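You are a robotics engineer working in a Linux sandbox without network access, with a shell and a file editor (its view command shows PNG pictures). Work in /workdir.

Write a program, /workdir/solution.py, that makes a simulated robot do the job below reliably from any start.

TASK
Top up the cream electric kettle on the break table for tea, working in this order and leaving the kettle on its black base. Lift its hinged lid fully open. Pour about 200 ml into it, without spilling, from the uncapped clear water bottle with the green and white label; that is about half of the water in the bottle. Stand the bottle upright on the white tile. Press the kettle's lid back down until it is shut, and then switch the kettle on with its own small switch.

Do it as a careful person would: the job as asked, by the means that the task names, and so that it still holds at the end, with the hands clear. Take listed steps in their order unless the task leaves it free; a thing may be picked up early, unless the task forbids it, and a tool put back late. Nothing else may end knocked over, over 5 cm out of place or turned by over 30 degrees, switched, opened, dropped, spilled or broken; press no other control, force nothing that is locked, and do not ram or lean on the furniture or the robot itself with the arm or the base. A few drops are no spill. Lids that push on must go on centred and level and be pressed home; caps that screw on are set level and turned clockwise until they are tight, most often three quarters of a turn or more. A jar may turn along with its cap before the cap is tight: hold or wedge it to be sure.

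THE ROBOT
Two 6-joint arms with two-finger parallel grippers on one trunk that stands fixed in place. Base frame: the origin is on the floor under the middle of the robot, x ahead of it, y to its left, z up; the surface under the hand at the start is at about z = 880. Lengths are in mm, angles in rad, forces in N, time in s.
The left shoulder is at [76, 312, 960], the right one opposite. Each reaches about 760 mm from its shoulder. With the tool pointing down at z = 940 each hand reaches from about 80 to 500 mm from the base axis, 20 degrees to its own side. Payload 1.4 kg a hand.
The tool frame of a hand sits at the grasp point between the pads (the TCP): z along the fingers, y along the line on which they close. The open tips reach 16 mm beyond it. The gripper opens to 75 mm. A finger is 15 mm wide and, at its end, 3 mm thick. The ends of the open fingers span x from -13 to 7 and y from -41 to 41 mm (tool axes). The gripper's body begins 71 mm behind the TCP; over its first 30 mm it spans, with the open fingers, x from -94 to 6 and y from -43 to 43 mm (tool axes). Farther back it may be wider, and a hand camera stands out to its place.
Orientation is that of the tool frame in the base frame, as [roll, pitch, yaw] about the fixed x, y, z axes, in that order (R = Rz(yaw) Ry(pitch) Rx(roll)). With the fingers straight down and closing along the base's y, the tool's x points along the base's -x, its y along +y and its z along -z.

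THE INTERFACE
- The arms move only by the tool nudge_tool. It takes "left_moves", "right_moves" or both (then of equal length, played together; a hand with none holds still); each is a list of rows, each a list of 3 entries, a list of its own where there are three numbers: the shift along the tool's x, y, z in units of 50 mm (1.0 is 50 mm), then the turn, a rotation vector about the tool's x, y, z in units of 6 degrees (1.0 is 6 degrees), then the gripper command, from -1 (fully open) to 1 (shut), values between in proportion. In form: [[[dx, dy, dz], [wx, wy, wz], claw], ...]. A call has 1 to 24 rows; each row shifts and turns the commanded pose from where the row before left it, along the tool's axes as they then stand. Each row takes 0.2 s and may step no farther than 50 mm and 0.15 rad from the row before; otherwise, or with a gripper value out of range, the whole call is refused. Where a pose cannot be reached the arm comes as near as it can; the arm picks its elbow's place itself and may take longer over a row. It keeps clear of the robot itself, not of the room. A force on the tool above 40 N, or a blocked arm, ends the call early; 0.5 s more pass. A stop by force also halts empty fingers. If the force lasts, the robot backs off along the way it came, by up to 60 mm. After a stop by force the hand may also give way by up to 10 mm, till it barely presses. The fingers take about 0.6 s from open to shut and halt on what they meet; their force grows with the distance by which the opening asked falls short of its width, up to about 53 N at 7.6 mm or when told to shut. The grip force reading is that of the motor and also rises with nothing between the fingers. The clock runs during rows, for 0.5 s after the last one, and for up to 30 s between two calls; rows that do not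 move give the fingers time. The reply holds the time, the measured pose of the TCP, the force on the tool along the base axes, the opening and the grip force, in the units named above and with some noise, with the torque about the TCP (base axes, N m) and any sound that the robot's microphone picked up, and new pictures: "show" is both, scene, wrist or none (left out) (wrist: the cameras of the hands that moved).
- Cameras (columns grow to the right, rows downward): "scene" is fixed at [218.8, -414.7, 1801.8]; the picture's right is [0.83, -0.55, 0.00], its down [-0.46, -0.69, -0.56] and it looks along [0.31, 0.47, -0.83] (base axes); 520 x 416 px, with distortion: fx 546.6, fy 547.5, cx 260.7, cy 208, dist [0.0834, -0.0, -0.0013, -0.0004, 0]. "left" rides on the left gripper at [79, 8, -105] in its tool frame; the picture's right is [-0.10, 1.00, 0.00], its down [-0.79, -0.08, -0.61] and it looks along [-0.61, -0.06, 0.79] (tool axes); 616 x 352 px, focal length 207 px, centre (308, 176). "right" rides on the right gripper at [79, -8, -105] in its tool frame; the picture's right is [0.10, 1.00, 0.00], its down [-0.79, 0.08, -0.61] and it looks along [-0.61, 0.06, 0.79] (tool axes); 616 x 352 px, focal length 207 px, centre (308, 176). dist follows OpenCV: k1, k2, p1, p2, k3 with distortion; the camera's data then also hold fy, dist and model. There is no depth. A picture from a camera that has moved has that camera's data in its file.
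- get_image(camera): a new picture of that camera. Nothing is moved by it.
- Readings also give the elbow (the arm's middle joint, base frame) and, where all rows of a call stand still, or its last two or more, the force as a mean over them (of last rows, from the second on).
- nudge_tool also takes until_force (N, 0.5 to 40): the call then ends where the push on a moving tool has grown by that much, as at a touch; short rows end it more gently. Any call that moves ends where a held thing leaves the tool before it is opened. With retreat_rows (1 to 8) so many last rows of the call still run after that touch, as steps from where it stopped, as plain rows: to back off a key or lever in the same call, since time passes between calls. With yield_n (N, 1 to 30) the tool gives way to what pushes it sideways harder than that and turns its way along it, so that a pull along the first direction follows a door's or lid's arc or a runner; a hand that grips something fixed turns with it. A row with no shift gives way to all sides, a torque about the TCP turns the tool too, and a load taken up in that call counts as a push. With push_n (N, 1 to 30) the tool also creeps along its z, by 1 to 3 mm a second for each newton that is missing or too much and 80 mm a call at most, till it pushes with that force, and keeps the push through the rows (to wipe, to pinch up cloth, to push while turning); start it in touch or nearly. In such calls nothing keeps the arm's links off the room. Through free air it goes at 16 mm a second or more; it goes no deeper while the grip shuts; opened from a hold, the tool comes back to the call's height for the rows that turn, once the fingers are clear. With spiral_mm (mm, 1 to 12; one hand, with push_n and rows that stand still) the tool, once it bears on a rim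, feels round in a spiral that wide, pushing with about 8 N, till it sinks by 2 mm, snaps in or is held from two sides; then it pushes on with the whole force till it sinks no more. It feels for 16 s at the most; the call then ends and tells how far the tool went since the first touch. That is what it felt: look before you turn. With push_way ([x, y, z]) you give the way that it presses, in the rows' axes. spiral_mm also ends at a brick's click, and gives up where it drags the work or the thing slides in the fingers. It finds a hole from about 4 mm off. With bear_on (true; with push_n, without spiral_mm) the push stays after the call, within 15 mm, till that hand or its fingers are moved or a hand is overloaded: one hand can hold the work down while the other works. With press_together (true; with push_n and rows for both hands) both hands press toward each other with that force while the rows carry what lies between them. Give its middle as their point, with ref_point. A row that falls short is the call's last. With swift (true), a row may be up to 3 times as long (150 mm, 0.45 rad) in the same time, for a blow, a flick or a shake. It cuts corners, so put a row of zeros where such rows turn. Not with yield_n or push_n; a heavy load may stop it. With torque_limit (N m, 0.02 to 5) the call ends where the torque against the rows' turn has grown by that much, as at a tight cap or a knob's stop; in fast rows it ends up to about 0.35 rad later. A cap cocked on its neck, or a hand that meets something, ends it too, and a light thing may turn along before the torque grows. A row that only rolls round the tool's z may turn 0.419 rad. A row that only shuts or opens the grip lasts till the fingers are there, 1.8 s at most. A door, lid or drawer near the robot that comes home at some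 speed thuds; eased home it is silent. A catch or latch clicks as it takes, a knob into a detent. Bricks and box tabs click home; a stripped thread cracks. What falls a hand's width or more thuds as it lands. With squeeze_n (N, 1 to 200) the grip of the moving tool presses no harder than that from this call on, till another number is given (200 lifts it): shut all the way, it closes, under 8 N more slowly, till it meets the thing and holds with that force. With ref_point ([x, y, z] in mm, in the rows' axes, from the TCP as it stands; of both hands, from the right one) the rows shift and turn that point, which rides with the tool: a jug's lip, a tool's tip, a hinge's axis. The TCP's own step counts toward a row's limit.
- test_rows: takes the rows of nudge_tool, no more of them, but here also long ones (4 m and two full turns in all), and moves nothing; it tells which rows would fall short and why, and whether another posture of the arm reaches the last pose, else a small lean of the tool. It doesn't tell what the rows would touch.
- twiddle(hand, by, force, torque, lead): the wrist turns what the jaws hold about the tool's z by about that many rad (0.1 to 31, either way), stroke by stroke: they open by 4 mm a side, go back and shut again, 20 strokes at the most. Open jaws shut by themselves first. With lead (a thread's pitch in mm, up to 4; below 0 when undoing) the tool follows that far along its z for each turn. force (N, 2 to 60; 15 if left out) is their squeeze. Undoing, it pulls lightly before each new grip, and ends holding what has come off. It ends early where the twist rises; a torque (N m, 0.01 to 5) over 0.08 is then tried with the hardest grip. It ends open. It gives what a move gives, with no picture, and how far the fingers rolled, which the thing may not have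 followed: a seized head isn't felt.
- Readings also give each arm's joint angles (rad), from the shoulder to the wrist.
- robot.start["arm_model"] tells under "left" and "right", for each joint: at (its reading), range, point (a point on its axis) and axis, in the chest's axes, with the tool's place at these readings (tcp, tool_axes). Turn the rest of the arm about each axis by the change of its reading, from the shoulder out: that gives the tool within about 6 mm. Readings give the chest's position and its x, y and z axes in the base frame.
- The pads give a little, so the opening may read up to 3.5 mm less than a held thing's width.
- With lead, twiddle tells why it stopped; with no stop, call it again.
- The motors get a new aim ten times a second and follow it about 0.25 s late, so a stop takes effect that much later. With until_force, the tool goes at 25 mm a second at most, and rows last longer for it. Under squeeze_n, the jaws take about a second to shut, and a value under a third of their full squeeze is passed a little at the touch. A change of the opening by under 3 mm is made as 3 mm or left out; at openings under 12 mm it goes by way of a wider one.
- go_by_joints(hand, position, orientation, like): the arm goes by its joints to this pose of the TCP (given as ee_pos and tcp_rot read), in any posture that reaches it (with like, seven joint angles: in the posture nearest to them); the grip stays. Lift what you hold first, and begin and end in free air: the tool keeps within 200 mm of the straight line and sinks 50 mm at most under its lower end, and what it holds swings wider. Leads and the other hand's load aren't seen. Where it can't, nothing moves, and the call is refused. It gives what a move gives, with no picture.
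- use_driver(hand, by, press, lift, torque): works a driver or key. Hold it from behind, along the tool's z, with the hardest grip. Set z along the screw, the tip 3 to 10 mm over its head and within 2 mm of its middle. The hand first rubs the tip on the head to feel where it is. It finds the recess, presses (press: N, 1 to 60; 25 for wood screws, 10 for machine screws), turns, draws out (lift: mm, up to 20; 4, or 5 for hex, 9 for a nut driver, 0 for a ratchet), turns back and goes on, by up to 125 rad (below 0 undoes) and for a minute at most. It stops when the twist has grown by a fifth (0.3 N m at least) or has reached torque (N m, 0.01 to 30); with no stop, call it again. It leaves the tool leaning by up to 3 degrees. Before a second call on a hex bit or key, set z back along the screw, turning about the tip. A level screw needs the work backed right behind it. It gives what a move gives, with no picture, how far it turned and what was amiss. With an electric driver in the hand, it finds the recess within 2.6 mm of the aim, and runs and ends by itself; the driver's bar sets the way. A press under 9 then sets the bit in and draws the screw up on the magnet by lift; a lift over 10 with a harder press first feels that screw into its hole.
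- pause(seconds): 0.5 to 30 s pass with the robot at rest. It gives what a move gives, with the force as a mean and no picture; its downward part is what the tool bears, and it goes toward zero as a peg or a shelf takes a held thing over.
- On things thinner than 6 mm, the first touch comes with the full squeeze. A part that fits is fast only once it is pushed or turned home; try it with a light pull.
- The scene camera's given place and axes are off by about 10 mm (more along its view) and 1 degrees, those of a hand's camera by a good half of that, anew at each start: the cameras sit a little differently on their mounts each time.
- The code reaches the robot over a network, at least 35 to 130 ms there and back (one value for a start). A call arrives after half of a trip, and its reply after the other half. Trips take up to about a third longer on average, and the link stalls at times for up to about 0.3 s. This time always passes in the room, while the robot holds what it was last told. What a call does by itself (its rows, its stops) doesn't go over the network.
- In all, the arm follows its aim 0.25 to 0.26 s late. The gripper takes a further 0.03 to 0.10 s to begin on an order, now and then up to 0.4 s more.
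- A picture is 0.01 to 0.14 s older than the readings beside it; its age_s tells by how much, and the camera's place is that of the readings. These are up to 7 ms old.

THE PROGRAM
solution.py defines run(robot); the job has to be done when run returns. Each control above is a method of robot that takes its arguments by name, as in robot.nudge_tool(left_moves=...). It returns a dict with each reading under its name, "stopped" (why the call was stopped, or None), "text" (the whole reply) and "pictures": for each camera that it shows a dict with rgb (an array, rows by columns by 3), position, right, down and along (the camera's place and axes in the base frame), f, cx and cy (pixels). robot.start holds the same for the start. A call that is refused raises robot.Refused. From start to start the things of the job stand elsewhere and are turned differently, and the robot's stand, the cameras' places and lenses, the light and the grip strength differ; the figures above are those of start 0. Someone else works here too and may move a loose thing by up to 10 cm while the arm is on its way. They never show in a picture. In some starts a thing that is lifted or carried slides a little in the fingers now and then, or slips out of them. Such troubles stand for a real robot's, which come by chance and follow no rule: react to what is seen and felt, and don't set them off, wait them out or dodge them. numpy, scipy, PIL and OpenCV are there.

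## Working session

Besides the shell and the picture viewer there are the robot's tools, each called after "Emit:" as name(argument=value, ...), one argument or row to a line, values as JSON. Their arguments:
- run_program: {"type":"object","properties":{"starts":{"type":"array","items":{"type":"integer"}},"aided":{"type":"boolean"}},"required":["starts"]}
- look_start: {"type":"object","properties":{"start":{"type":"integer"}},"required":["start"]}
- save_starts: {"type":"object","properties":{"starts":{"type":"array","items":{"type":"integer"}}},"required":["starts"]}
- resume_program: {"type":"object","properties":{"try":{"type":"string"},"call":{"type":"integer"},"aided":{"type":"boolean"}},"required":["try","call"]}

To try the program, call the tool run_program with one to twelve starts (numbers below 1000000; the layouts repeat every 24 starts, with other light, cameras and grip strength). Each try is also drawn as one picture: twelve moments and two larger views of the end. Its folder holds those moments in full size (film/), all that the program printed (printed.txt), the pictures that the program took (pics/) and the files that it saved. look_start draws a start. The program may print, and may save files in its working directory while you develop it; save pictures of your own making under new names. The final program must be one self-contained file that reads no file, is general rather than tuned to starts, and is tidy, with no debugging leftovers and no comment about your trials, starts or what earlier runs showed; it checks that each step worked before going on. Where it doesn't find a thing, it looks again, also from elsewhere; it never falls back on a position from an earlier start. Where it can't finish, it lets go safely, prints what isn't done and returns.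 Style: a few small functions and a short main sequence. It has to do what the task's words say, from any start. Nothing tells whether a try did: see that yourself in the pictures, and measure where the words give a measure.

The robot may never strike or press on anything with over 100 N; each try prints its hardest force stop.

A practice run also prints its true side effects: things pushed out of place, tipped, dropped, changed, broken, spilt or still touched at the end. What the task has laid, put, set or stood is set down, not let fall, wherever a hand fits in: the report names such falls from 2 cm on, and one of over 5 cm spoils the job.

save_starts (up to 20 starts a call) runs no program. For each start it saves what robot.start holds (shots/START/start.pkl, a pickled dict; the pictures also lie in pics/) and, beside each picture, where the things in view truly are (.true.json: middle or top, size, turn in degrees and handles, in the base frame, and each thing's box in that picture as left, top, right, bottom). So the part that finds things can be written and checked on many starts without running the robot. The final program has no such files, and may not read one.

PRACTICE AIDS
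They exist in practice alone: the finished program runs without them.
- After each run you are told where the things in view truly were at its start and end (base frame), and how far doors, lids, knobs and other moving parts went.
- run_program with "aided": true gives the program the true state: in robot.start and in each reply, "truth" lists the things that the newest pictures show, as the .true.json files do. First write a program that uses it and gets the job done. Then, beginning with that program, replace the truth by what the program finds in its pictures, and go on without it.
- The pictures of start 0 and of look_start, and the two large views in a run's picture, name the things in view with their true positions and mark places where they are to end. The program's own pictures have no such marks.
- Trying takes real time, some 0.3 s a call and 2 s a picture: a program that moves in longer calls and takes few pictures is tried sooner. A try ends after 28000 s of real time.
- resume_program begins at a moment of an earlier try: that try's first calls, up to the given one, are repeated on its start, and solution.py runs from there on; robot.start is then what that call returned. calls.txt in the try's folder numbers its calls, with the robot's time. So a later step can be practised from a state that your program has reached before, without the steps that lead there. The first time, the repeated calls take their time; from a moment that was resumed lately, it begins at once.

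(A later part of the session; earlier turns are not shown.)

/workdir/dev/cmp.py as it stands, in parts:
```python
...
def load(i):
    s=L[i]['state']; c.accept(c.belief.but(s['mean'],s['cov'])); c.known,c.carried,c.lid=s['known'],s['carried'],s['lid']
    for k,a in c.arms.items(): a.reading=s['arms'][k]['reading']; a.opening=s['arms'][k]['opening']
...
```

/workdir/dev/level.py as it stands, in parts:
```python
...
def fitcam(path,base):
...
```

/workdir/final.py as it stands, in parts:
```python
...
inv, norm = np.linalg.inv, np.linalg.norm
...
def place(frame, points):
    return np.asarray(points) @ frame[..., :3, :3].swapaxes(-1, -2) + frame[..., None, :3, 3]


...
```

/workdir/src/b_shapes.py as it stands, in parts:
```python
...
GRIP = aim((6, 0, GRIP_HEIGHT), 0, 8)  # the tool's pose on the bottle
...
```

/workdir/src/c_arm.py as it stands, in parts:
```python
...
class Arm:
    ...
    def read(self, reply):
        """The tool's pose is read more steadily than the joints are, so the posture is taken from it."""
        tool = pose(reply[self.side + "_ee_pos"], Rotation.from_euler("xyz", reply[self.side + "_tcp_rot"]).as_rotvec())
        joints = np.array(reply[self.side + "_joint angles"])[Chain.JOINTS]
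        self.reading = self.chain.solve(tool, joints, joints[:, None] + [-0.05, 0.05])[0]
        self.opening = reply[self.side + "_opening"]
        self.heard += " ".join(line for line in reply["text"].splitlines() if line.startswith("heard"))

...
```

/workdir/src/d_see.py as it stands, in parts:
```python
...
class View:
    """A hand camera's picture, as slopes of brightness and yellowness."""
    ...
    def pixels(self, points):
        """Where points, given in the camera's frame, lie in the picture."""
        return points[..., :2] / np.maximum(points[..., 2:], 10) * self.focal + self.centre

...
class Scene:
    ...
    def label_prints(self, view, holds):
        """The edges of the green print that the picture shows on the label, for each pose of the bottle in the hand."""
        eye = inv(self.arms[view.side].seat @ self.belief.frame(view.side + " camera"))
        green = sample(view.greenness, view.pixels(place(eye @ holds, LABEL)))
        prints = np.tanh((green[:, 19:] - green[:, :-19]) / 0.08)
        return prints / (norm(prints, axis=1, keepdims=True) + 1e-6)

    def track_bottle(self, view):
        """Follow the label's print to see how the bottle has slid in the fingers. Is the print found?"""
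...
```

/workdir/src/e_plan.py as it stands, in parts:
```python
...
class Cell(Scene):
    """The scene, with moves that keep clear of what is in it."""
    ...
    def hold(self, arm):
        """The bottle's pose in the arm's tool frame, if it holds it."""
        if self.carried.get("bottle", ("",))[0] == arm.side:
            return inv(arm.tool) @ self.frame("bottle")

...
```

View /workdir/runs/025_start118/film.png

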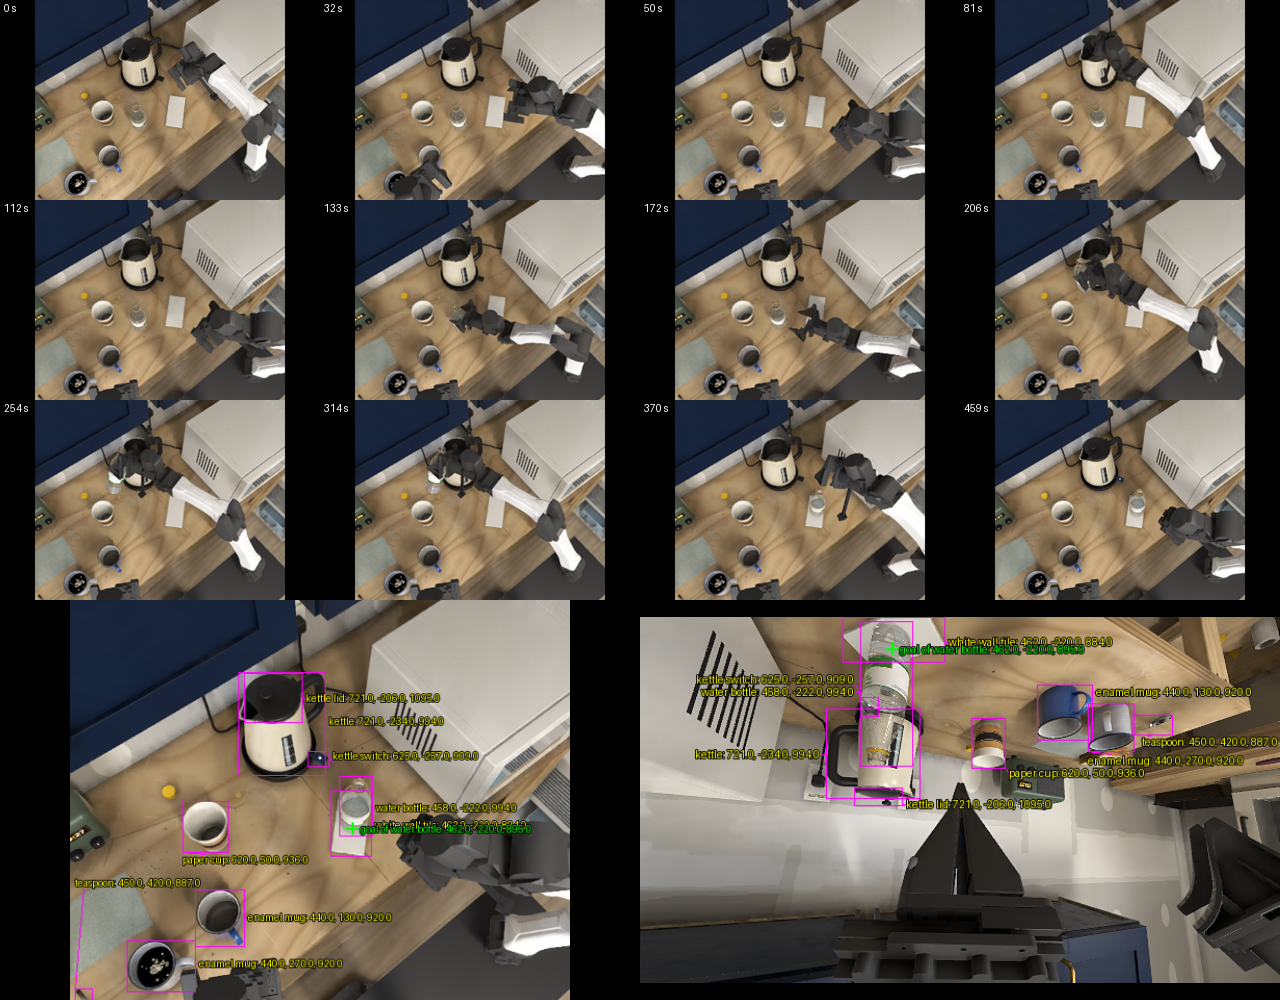

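View /workdir/runs/025_start115/film.png

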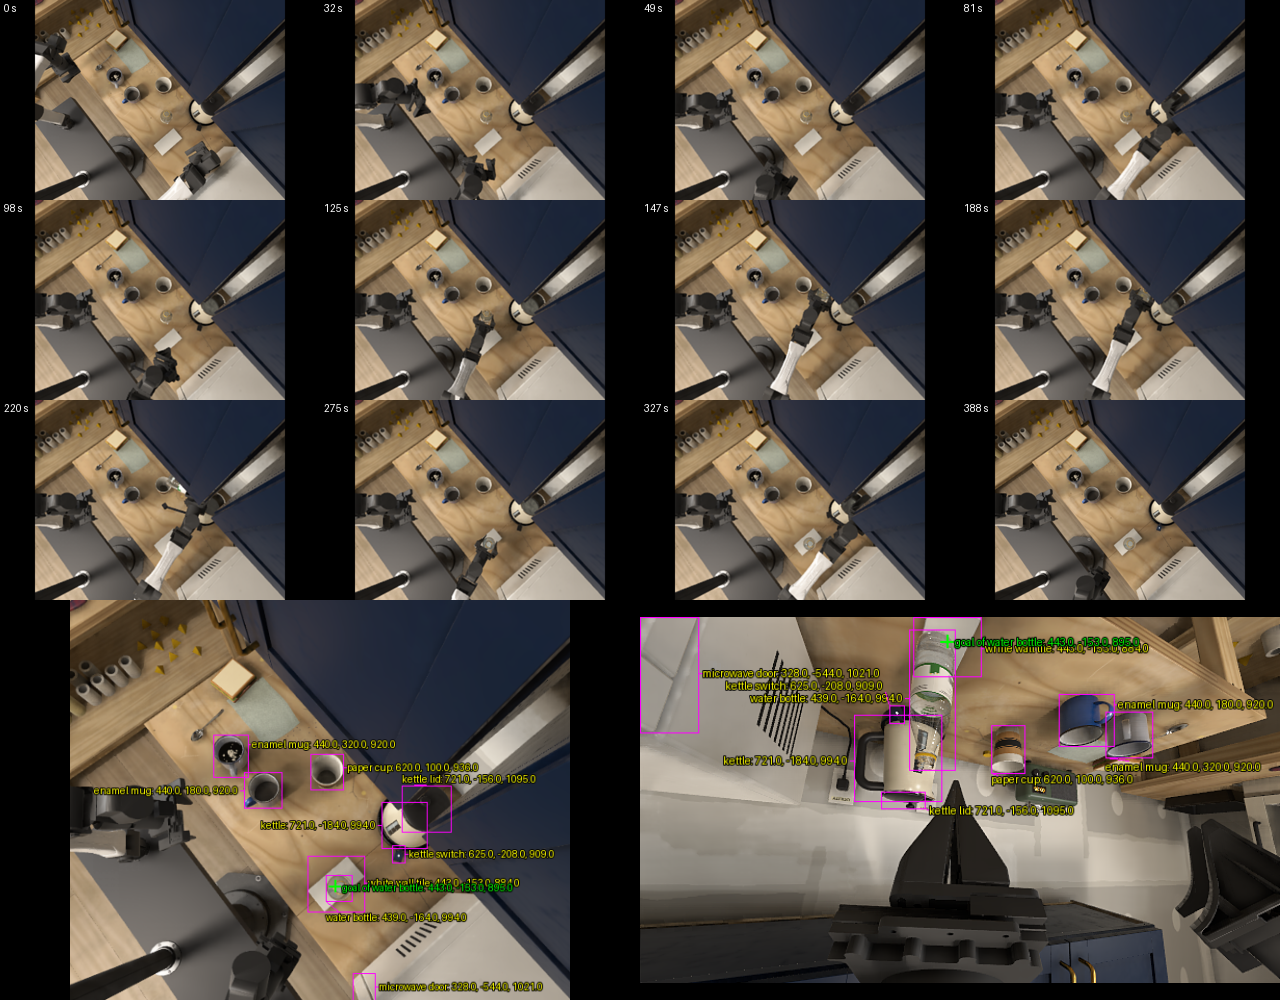

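```bash
cd /workdir; sed -n 70,112p runs/025_start118/calls.txt | tr '\n' ';'; echo; ls runs/025_start118/pics/*right.png | xargs -n1 basename | tr '\n' ' '; cat > /tmp/lv.py <<'EOF'
import cv2,glob,numpy as np,json,sys
fs=sorted(glob.glob('runs/025_start118/pics/*right.png'))[10:19]
ims=[]
for f in fs:
    i=np.ascontiguousarray(cv2.imread(f)[::-1,::-1]); cv2.putText(i,f.split('/')[-1],(5,340),0,.7,(0,0,255),2); ims.append(i)
cv2.imwrite('v/lv.png',np.vstack([np.hstack(ims[k:k+3]) for k in (0,3,6)]))
EOF
python /tmp/lv.py
```

```text
70 126.2 s nudge_tool;71 126.2 s get_image;72 126.4 s get_image;73 129.1 s nudge_tool;74 130.2 s nudge_tool;75 133.5 s nudge_tool;76 133.6 s get_image;77 134.4 s go_by_joints;78 135.2 s go_by_joints;79 136.0 s go_by_joints;80 136.8 s go_by_joints;81 138.2 s go_by_joints;82 140.8 s pause;83 141.6 s go_by_joints;84 143.8 s nudge_tool;85 147.4 s nudge_tool;86 148.2 s go_by_joints;87 149.4 s nudge_tool;88 150.2 s go_by_joints;89 151.0 s go_by_joints;90 154.6 s nudge_tool;91 155.4 s go_by_joints;92 157.1 s nudge_tool;93 157.8 s go_by_joints;94 159.5 s nudge_tool;95 160.3 s go_by_joints;96 160.3 s get_image;97 160.5 s get_image;98 162.2 s nudge_tool;99 163.0 s go_by_joints;100 164.6 s nudge_tool;101 165.4 s go_by_joints;102 165.5 s get_image;103 165.6 s get_image;104 165.8 s get_image;105 165.9 s get_image;106 166.0 s get_image;107 166.2 s get_image;108 171.8 s nudge_tool;109 172.6 s go_by_joints;110 172.7 s get_image;111 172.8 s get_image;112 175.1 s nudge_tool;
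000_right.png 010_right.png 017_right.png 025_right.png 032_right.png 039_right.png 043_right.png 070_right.png 072_right.png 076_right.png 081_right.png 089_right.png 094_right.png 118_right.png 124_right.png 126_right.png 128_right.png 133_right.png 140_right.png 145_right.png 152_right.png 183_right.png 192_right.png 231_right.png 257_right.png 265_right.png 305_right.png 331_right.png 341_right.png 354_right.png 358_right.png 363_right.png 384_right.png 387_right.png 397_right.png 
```

View /workdir/v/lv.png

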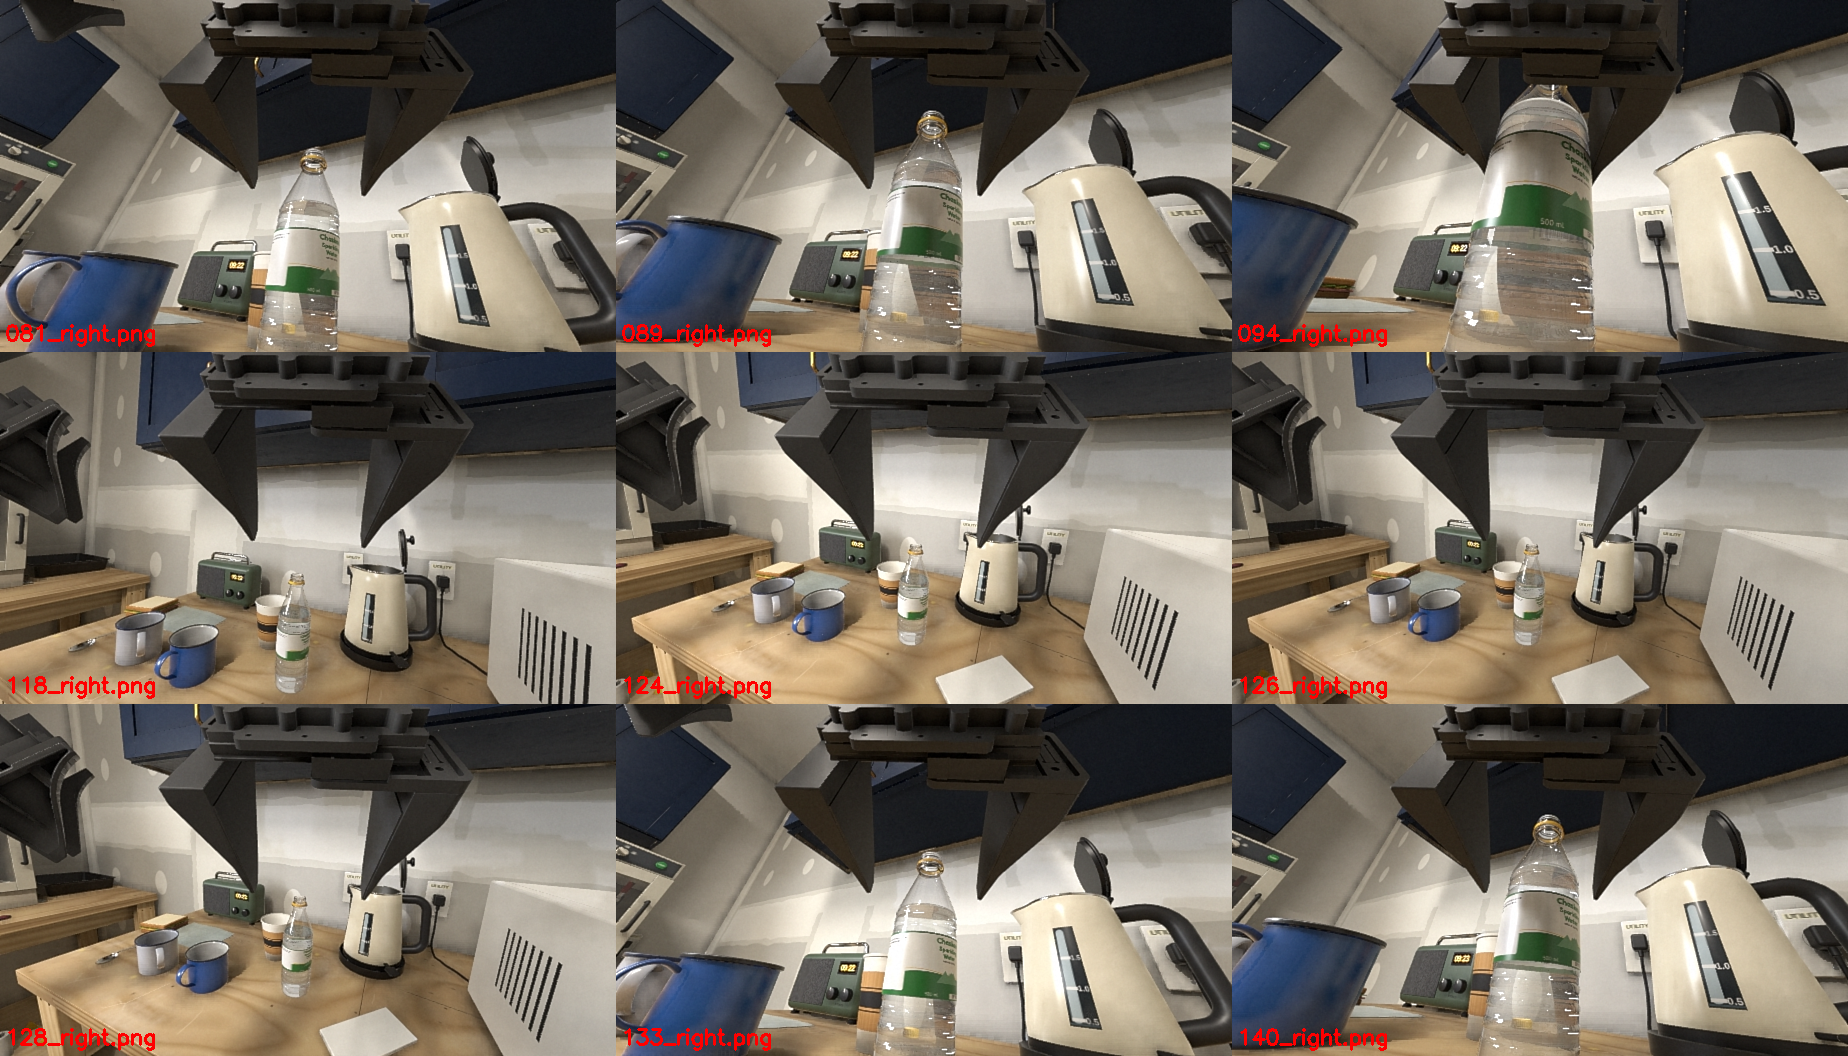

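```bash
cd /workdir; cat > solution.py <<'EOF'
def run(robot):
    print(robot.start["stopped"], "|", robot.start["text"][:700])
    print([(t["name"], t["centre"], t.get("tilt")) for t in robot.get_image(camera="right").get("truth", []) if "bottle" in t["name"]])
EOF
```

```text
(no output)
```

Emit:
resume_program(
  try="025_start118",
  call=81,
  aided=true,
)

```text
start 118: the program ran to its end; ended at 138 s after 1 calls; force stops 0; side effects: water is still touched; picture: runs/026_start118/film.png
truly, at the start (base frame, mm): kettle lid middle [721.0, -205.0, 1095.0], turned to -0.0 degrees (shut 0.0, open 82.0); water bottle middle [511.0, -52.0, 986.0], turned -16.0 degrees; kettle middle [720.0, -233.0, 994.0], turned -90.0 degrees; white wall tile middle [462.0, -220.0, 884.0], turned -46.0 degrees; kettle switch middle [623.0, -258.0, 918.0], turned to 0.0 degrees (shut 0.0, open 14.0); teaspoon middle [450.0, 420.0, 887.0], turned -170.0 degrees; kettle base middle [720.0, -202.0, 891.0], turned -90.0 degrees; enamel mug middle [440.0, 270.0, 920.0], turned -120.0 degrees; microwave door middle [328.0, -594.0, 1021.0], turned to 0.0 degrees (shut 0.0, open 100.0); microwave cord middle [785.0, -430.0, 909.0]; paper cup middle [620.0, 50.0, 936.0], turned -180.0 degrees; microwave plug middle [878.0, -380.0, 1050.0], turned -90.0 degrees; ham sandwich middle [600.0, 480.0, 898.0]; kettle cord middle [849.0, -144.0, 919.0]; enamel mug middle [440.0, 130.0, 920.0], turned -180.0 degrees; dish towel middle [613.0, 347.0, 881.0], its own corners [[543.0, 451.0, 881.0], [537.0, 254.0, 881.0], [675.0, 246.0, 881.0], [682.0, 443.0, 881.0]], 100% lying open
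truly, at the end (base frame, mm): kettle lid middle [721.0, -256.0, 1152.0], turned to 82.0 degrees (shut 0.0, open 82.0); water bottle middle [518.0, -55.0, 987.0], turned -16.0 degrees; kettle middle [720.0, -234.0, 994.0], turned -90.0 degrees; white wall tile middle [462.0, -220.0, 884.0], turned -46.0 degrees; kettle switch middle [624.0, -257.0, 918.0], turned to 0.0 degrees (shut 0.0, open 14.0); paper cup middle [620.0, 50.0, 936.0], turned -180.0 degrees; enamel mug middle [440.0, 130.0, 920.0], turned -180.0 degrees; kettle base middle [720.0, -202.0, 891.0], turned -90.0 degrees; lid middle [780.0, 70.0, 886.0], turned -180.0 degrees; enamel mug middle [440.0, 270.0, 920.0], turned -120.0 degrees; kettle plug middle [878.0, -110.0, 1050.0], turned -90.0 degrees; kettle cord middle [849.0, -144.0, 919.0]; radio tuning knob middle [741.0, 251.0, 936.0], turned to 0.0 degrees (shut 0.0, open 270.0); teaspoon middle [450.0, 420.0, 887.0], turned -170.0 degrees; radio volume knob middle [741.0, 298.0, 936.0], turned to 0.0 degrees (shut 0.0, open 270.0); dish towel middle [613.0, 347.0, 881.0], its own corners [[543.0, 451.0, 881.0], [537.0, 254.0, 881.0], [675.0, 246.0, 881.0], [682.0, 443.0, 881.0]], 100% lying open
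truly, parts that move: kettle lid turns from 0 (shut) to 82 (open) degrees: -0 at the start, -0 to 82 on the way, 82 at the end; kettle switch turns from 0 (shut) to 14 (open) degrees: 0 at the start, 0 to 0 on the way, 0 at the end; microwave door turns from 0 (shut) to 100 (open) degrees: 0 at the start, 0 to 0 on the way, 0 at the end; radio tuning knob turns from 0 (shut) to 270 (open) degrees: 0 at the start, 0 to 0 on the way, 0 at the end; radio volume knob turns from 0 (shut) to 270 (open) degrees: 0 at the start, 0 to 0 on the way, 0 at the end
stopped (right hand): the held thing left the tool; the commanded pose is now the measured one | t: 138.2
left_ee_pos: [268.3, 172.4, 1178.7]
left_tcp_rot: [3.137, 0.69, 2.597]
left_ft_force: [-0.8, -0.2, -1.1]
left_moment: [-0.02, -0.03, -0.02]
left_opening: 75.0
left_gripper_force: 0.1
left_joint angles: [0.557, -0.279, 0.0, 1.306, 1.428, 1.583, 0.01]
left_elbow: [15.0, 328.1, 1214.1]
right_ee_pos: [529.6, -49.4, 1042.5]
right_tcp_rot: [2.456, 1.498, 2.904]
right_ft_force: [1.5, 0.7, 1.1]
right_moment: [0.01, 0.09, -0.05]
right_opening: 44.7
right_gripper_force: 3.5
right_joint angles: [0.503, 0.201, 0.0, 2.101, -0.674, 1.623, 0.049]
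right_elbow: [122.8, -264.9, 1219.1]
chest position: [-0.1, -0.2, 960.2]
chest axes: [[1.0, 0.0, 0.0], [0.0, 1.0, 0.0], [0.0, 0.0, 1.0]]
stopped (right h
[('water bottle', [518.0, -55.0, 987.0], 1)]
```

```bash
cd /workdir; cp final.py solution.py; md5sum solution.py runs/025_start123/solution.py runs/024_start100/solution.py
```

```text
c4c4ac0ac11edbf51b7c90656003f269  solution.py
c4c4ac0ac11edbf51b7c90656003f269  runs/025_start123/solution.py
c4c4ac0ac11edbf51b7c90656003f269  runs/024_start100/solution.py
```

```bash
cd /workdir; export OMP_NUM_THREADS=1 OPENBLAS_NUM_THREADS=1; cat > dev/audit.py <<'EOF'
import sys,json,glob,os
__name__='x'; exec(open('/workdir/dev/level.py').read()); np.set_printoptions(precision=1,suppress=True,linewidth=200)
import pickle
L=pickle.load(open('/workdir/runs/023_start0/log.pkl','rb')); R=type('R',(),{})(); R.start=L[0]; c=Cell(R)
def view(p):
    j=json.load(open(p[:-4]+'.json')); return View(p.split('_')[-1][:-4],dict(j,rgb=cv2.imread(p)[...,::-1]))
for d in sorted(glob.glob('/workdir/runs/024_*')+glob.glob('/workdir/runs/025_*')):
    calls=[l.split()[-1] for l in open(d+'/calls.txt')]; pics=sorted(p for p in glob.glob(d+'/pics/*.png') if '000_' not in p)
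    gi=[i for i,k in enumerate(calls) if k=='get_image']; assert len(gi)==len(pics)
    first=[n for n,i in enumerate(gi) if calls[i-1]=='nudge_tool' and calls[i+1:i+4]==['go_by_joints']*3][-1]
    v=view(pics[first]); hold=inv(GRIP); c.label=c.label_prints(v,hold[None])[0]; o=[]
    for n in range(first+1,len(gi)):
        if calls[gi[n]-1]=='nudge_tool': break
        if calls[gi[n]-1]!='go_by_joints' or v.side not in pics[n]: continue
        ok=c.track_bottle(view(pics[n])); o.append(f"{(place(GRIP@c.carried['bottle'][1],[90*Z])[0]-90*Z)[2]:.0f}" if ok else '?')
    print(d[14:],v.side,' '.join(o))
EOF
python dev/audit.py; python - <<'EOF'
import numpy as np
T={100:(361,-157,116,364,-159),101:(383,-143,95,384,-149),102:(426,-196,99,418,-198),103:(412,42,166,417,47),104:(443,-101,72,442,-104),105:(399,-158,39,400,-160),106:(522,-161,-113,517,-165),107:(366,-132,63,360,-137),108:(512,-184,-173,516,-190),109:(408,-86,-43,408,-87),110:(506,46,-3,502,42),111:(365,-183,127,365,-186),112:(489,-140,133,491,-142),113:(447,-28,-73,446,-30),114:(425,22,-67,425,23),115:(443,-153,-180,439,-164),116:(420,-237,105,420,-243),117:(452,26,-29,454,29),118:(462,-220,-46,458,-222),119:(419,-200,-160,422,-203),120:(433,-68,-130,424,-73),121:(461,-257,-107,464,-266),122:(456,-112,-39,459,-113),123:(489,-120,138,487,-121)}
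for k,(x,y,a,u,v) in T.items():
    a=np.radians(a); print(k,round((u-x)*np.cos(a)+(v-y)*np.sin(a)),round(-(u-x)*np.sin(a)+(v-y)*np.cos(a)),end=' | ')
EOF
```

```text
024_start100 right 0 0 0 0 0 0 0 0 0
024_start101 right 0 0 0 3 0 0 0 3 0
024_start102 right 0 0 0 0 0 0 0 0 3
024_start103 left 0 -2 -2 -2 -2 -2 -2 -2 -2
024_start104 right 0 0 0 0 0 0 0 0 0
024_start105 right 0 0 0 0 0 0 0 0 0
024_start106 right 0 0 0 0 0 0 0 0 0
024_start107 right 0 -5 -5 -5 -11 -11 -11 -10 -10
024_start108 right 0 0 0 0 0 0 0 0 0
024_start109 right 0 0 0 0 0 0 0 0 0
024_start110 right 0 0 -3 0 -2 -2 0 0 -2
024_start111 right 0 0 0 0 0 0 0 0 0
025_start112 right 0 0 0 0 0 0 0 0 0
025_start113 right 0 1 1 1 1 1 1 1 1
025_start114 right 0 0 0 0 -1 -2 -1 -1 -6
025_start115 right 0 0 0 0 -2 -2 -3 -3 -8
025_start116 right -1 0 0 0 0 0 0 0 0
025_start117 right 0 0 0 0 -4 -0 -4 -4 -4
025_start118 right 0 -5 -7 -5 -5 -7 -5 -8 -8
025_start119 right 0 0 0 0 0 0 0 0 0
025_start120 right 0 1 1 1 1 1 1 1 1
025_start121 right 0 0 0 0 0 0 0 0 0
025_start122 right 0 0 0 0 0 0 0 0 0
025_start123 right 0 0 0 0 0 0 0 0 0
100 -3 -2 | 101 -6 0 | 102 -1 8 | 103 -4 -6 | 104 -3 0 | 105 0 -2 | 106 6 -3 | 107 -7 3 | 108 -3 6 | 109 1 -1 | 110 -4 -4 | 111 -2 2 | 112 -3 0 | 113 2 -2 | 114 -1 0 | 115 4 11 | 116 -6 2 | 117 0 4 | 118 -1 -4 | 119 -2 4 | 120 10 -4 | 121 8 6 | 122 3 1 | 123 1 2 | 
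```

```bash
cd /workdir; export OMP_NUM_THREADS=1 OPENBLAS_NUM_THREADS=1; cat > dev/levels.py <<'EOF'
import sys,json,glob,os
__name__='x'; exec(open('/workdir/dev/level.py').read())
S={112:((503,46),(491,-142)),113:((559,-134),(446,-30)),114:((556,12),(425,23)),115:((518,-45),(439,-164)),116:((598,-44),(420,-243)),117:((537,-92),(454,29)),118:((511,-52),(458,-222)),119:((465,-76),(422,-203)),120:((568,-82),(424,-73)),121:((456,-51),(464,-266)),122:((623,-99),(459,-113)),123:((646,-54),(487,-121))}
def tile(path,base,zs,r,name):
    v,rgb,fr=fitcam(path,base); m=place(fr,[(np.mean(zs)+5)*Z])[0]; c=v.pixels(m); K=300/(85*v.focal/m[2]); o=c-150/K
    im=cv2.warpAffine(rgb[...,::-1],np.array([[K,0,-K*o[0]],[0,K,-K*o[1]]],float),(300,300),flags=cv2.INTER_CUBIC); im=np.ascontiguousarray(im[::-1,::-1])
    e=inv(fr)[:3,3]; a0=np.arctan2(-e[1],-e[0])
    for z in zs:
        a=a0+np.linspace(-.7,.7,9); p=299-(v.pixels(place(fr,np.c_[r*np.cos(a),r*np.sin(a),a*0+z]))-o)*K
        for q in p: cv2.circle(im,tuple(int(x) for x in q),1,(0,0,255),-1)
        q=p[p[:,0].argmax()]; cv2.putText(im,str(z),(int(q[0])+3,int(q[1])+5),0,.45,(255,0,0),1)
    cv2.putText(im,name,(3,15),0,.5,(0,0,0),2); return im
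T=[]
for s,(b0,b1) in S.items():
    d=f'/workdir/runs/025_start{s}'; pics=sorted(p[:-4] for p in glob.glob(d+'/pics/*.png') if '000_' not in p)
    def best(ps,b):
        sc=[]
        for p in ps:
            j=json.load(open(p+'.json')); w=np.r_[b,980]-j['position']; z=w@j['along']; u=207*(w@j['right'])/z; vv=207*(w@j['down'])/z
            sc.append((z>0 and abs(u)<250 and -165<vv<-20)*(-w[2]>120)/norm(w))
        return ps[int(np.argmax(sc))]
    T+=[tile(best(pics[:17],b0),(*b0,880),[120,130,140,150],29,f'{s} before'),tile(best(pics[-12:],b1),(*b1,888),[55,65,75,85,111],30.5,f'{s} after')]
cv2.imwrite('/workdir/v/lv2.png',np.vstack([np.hstack(T[k:k+6]) for k in range(0,24,6)]))
EOF
python dev/levels.py
```

```text
(no output)
```

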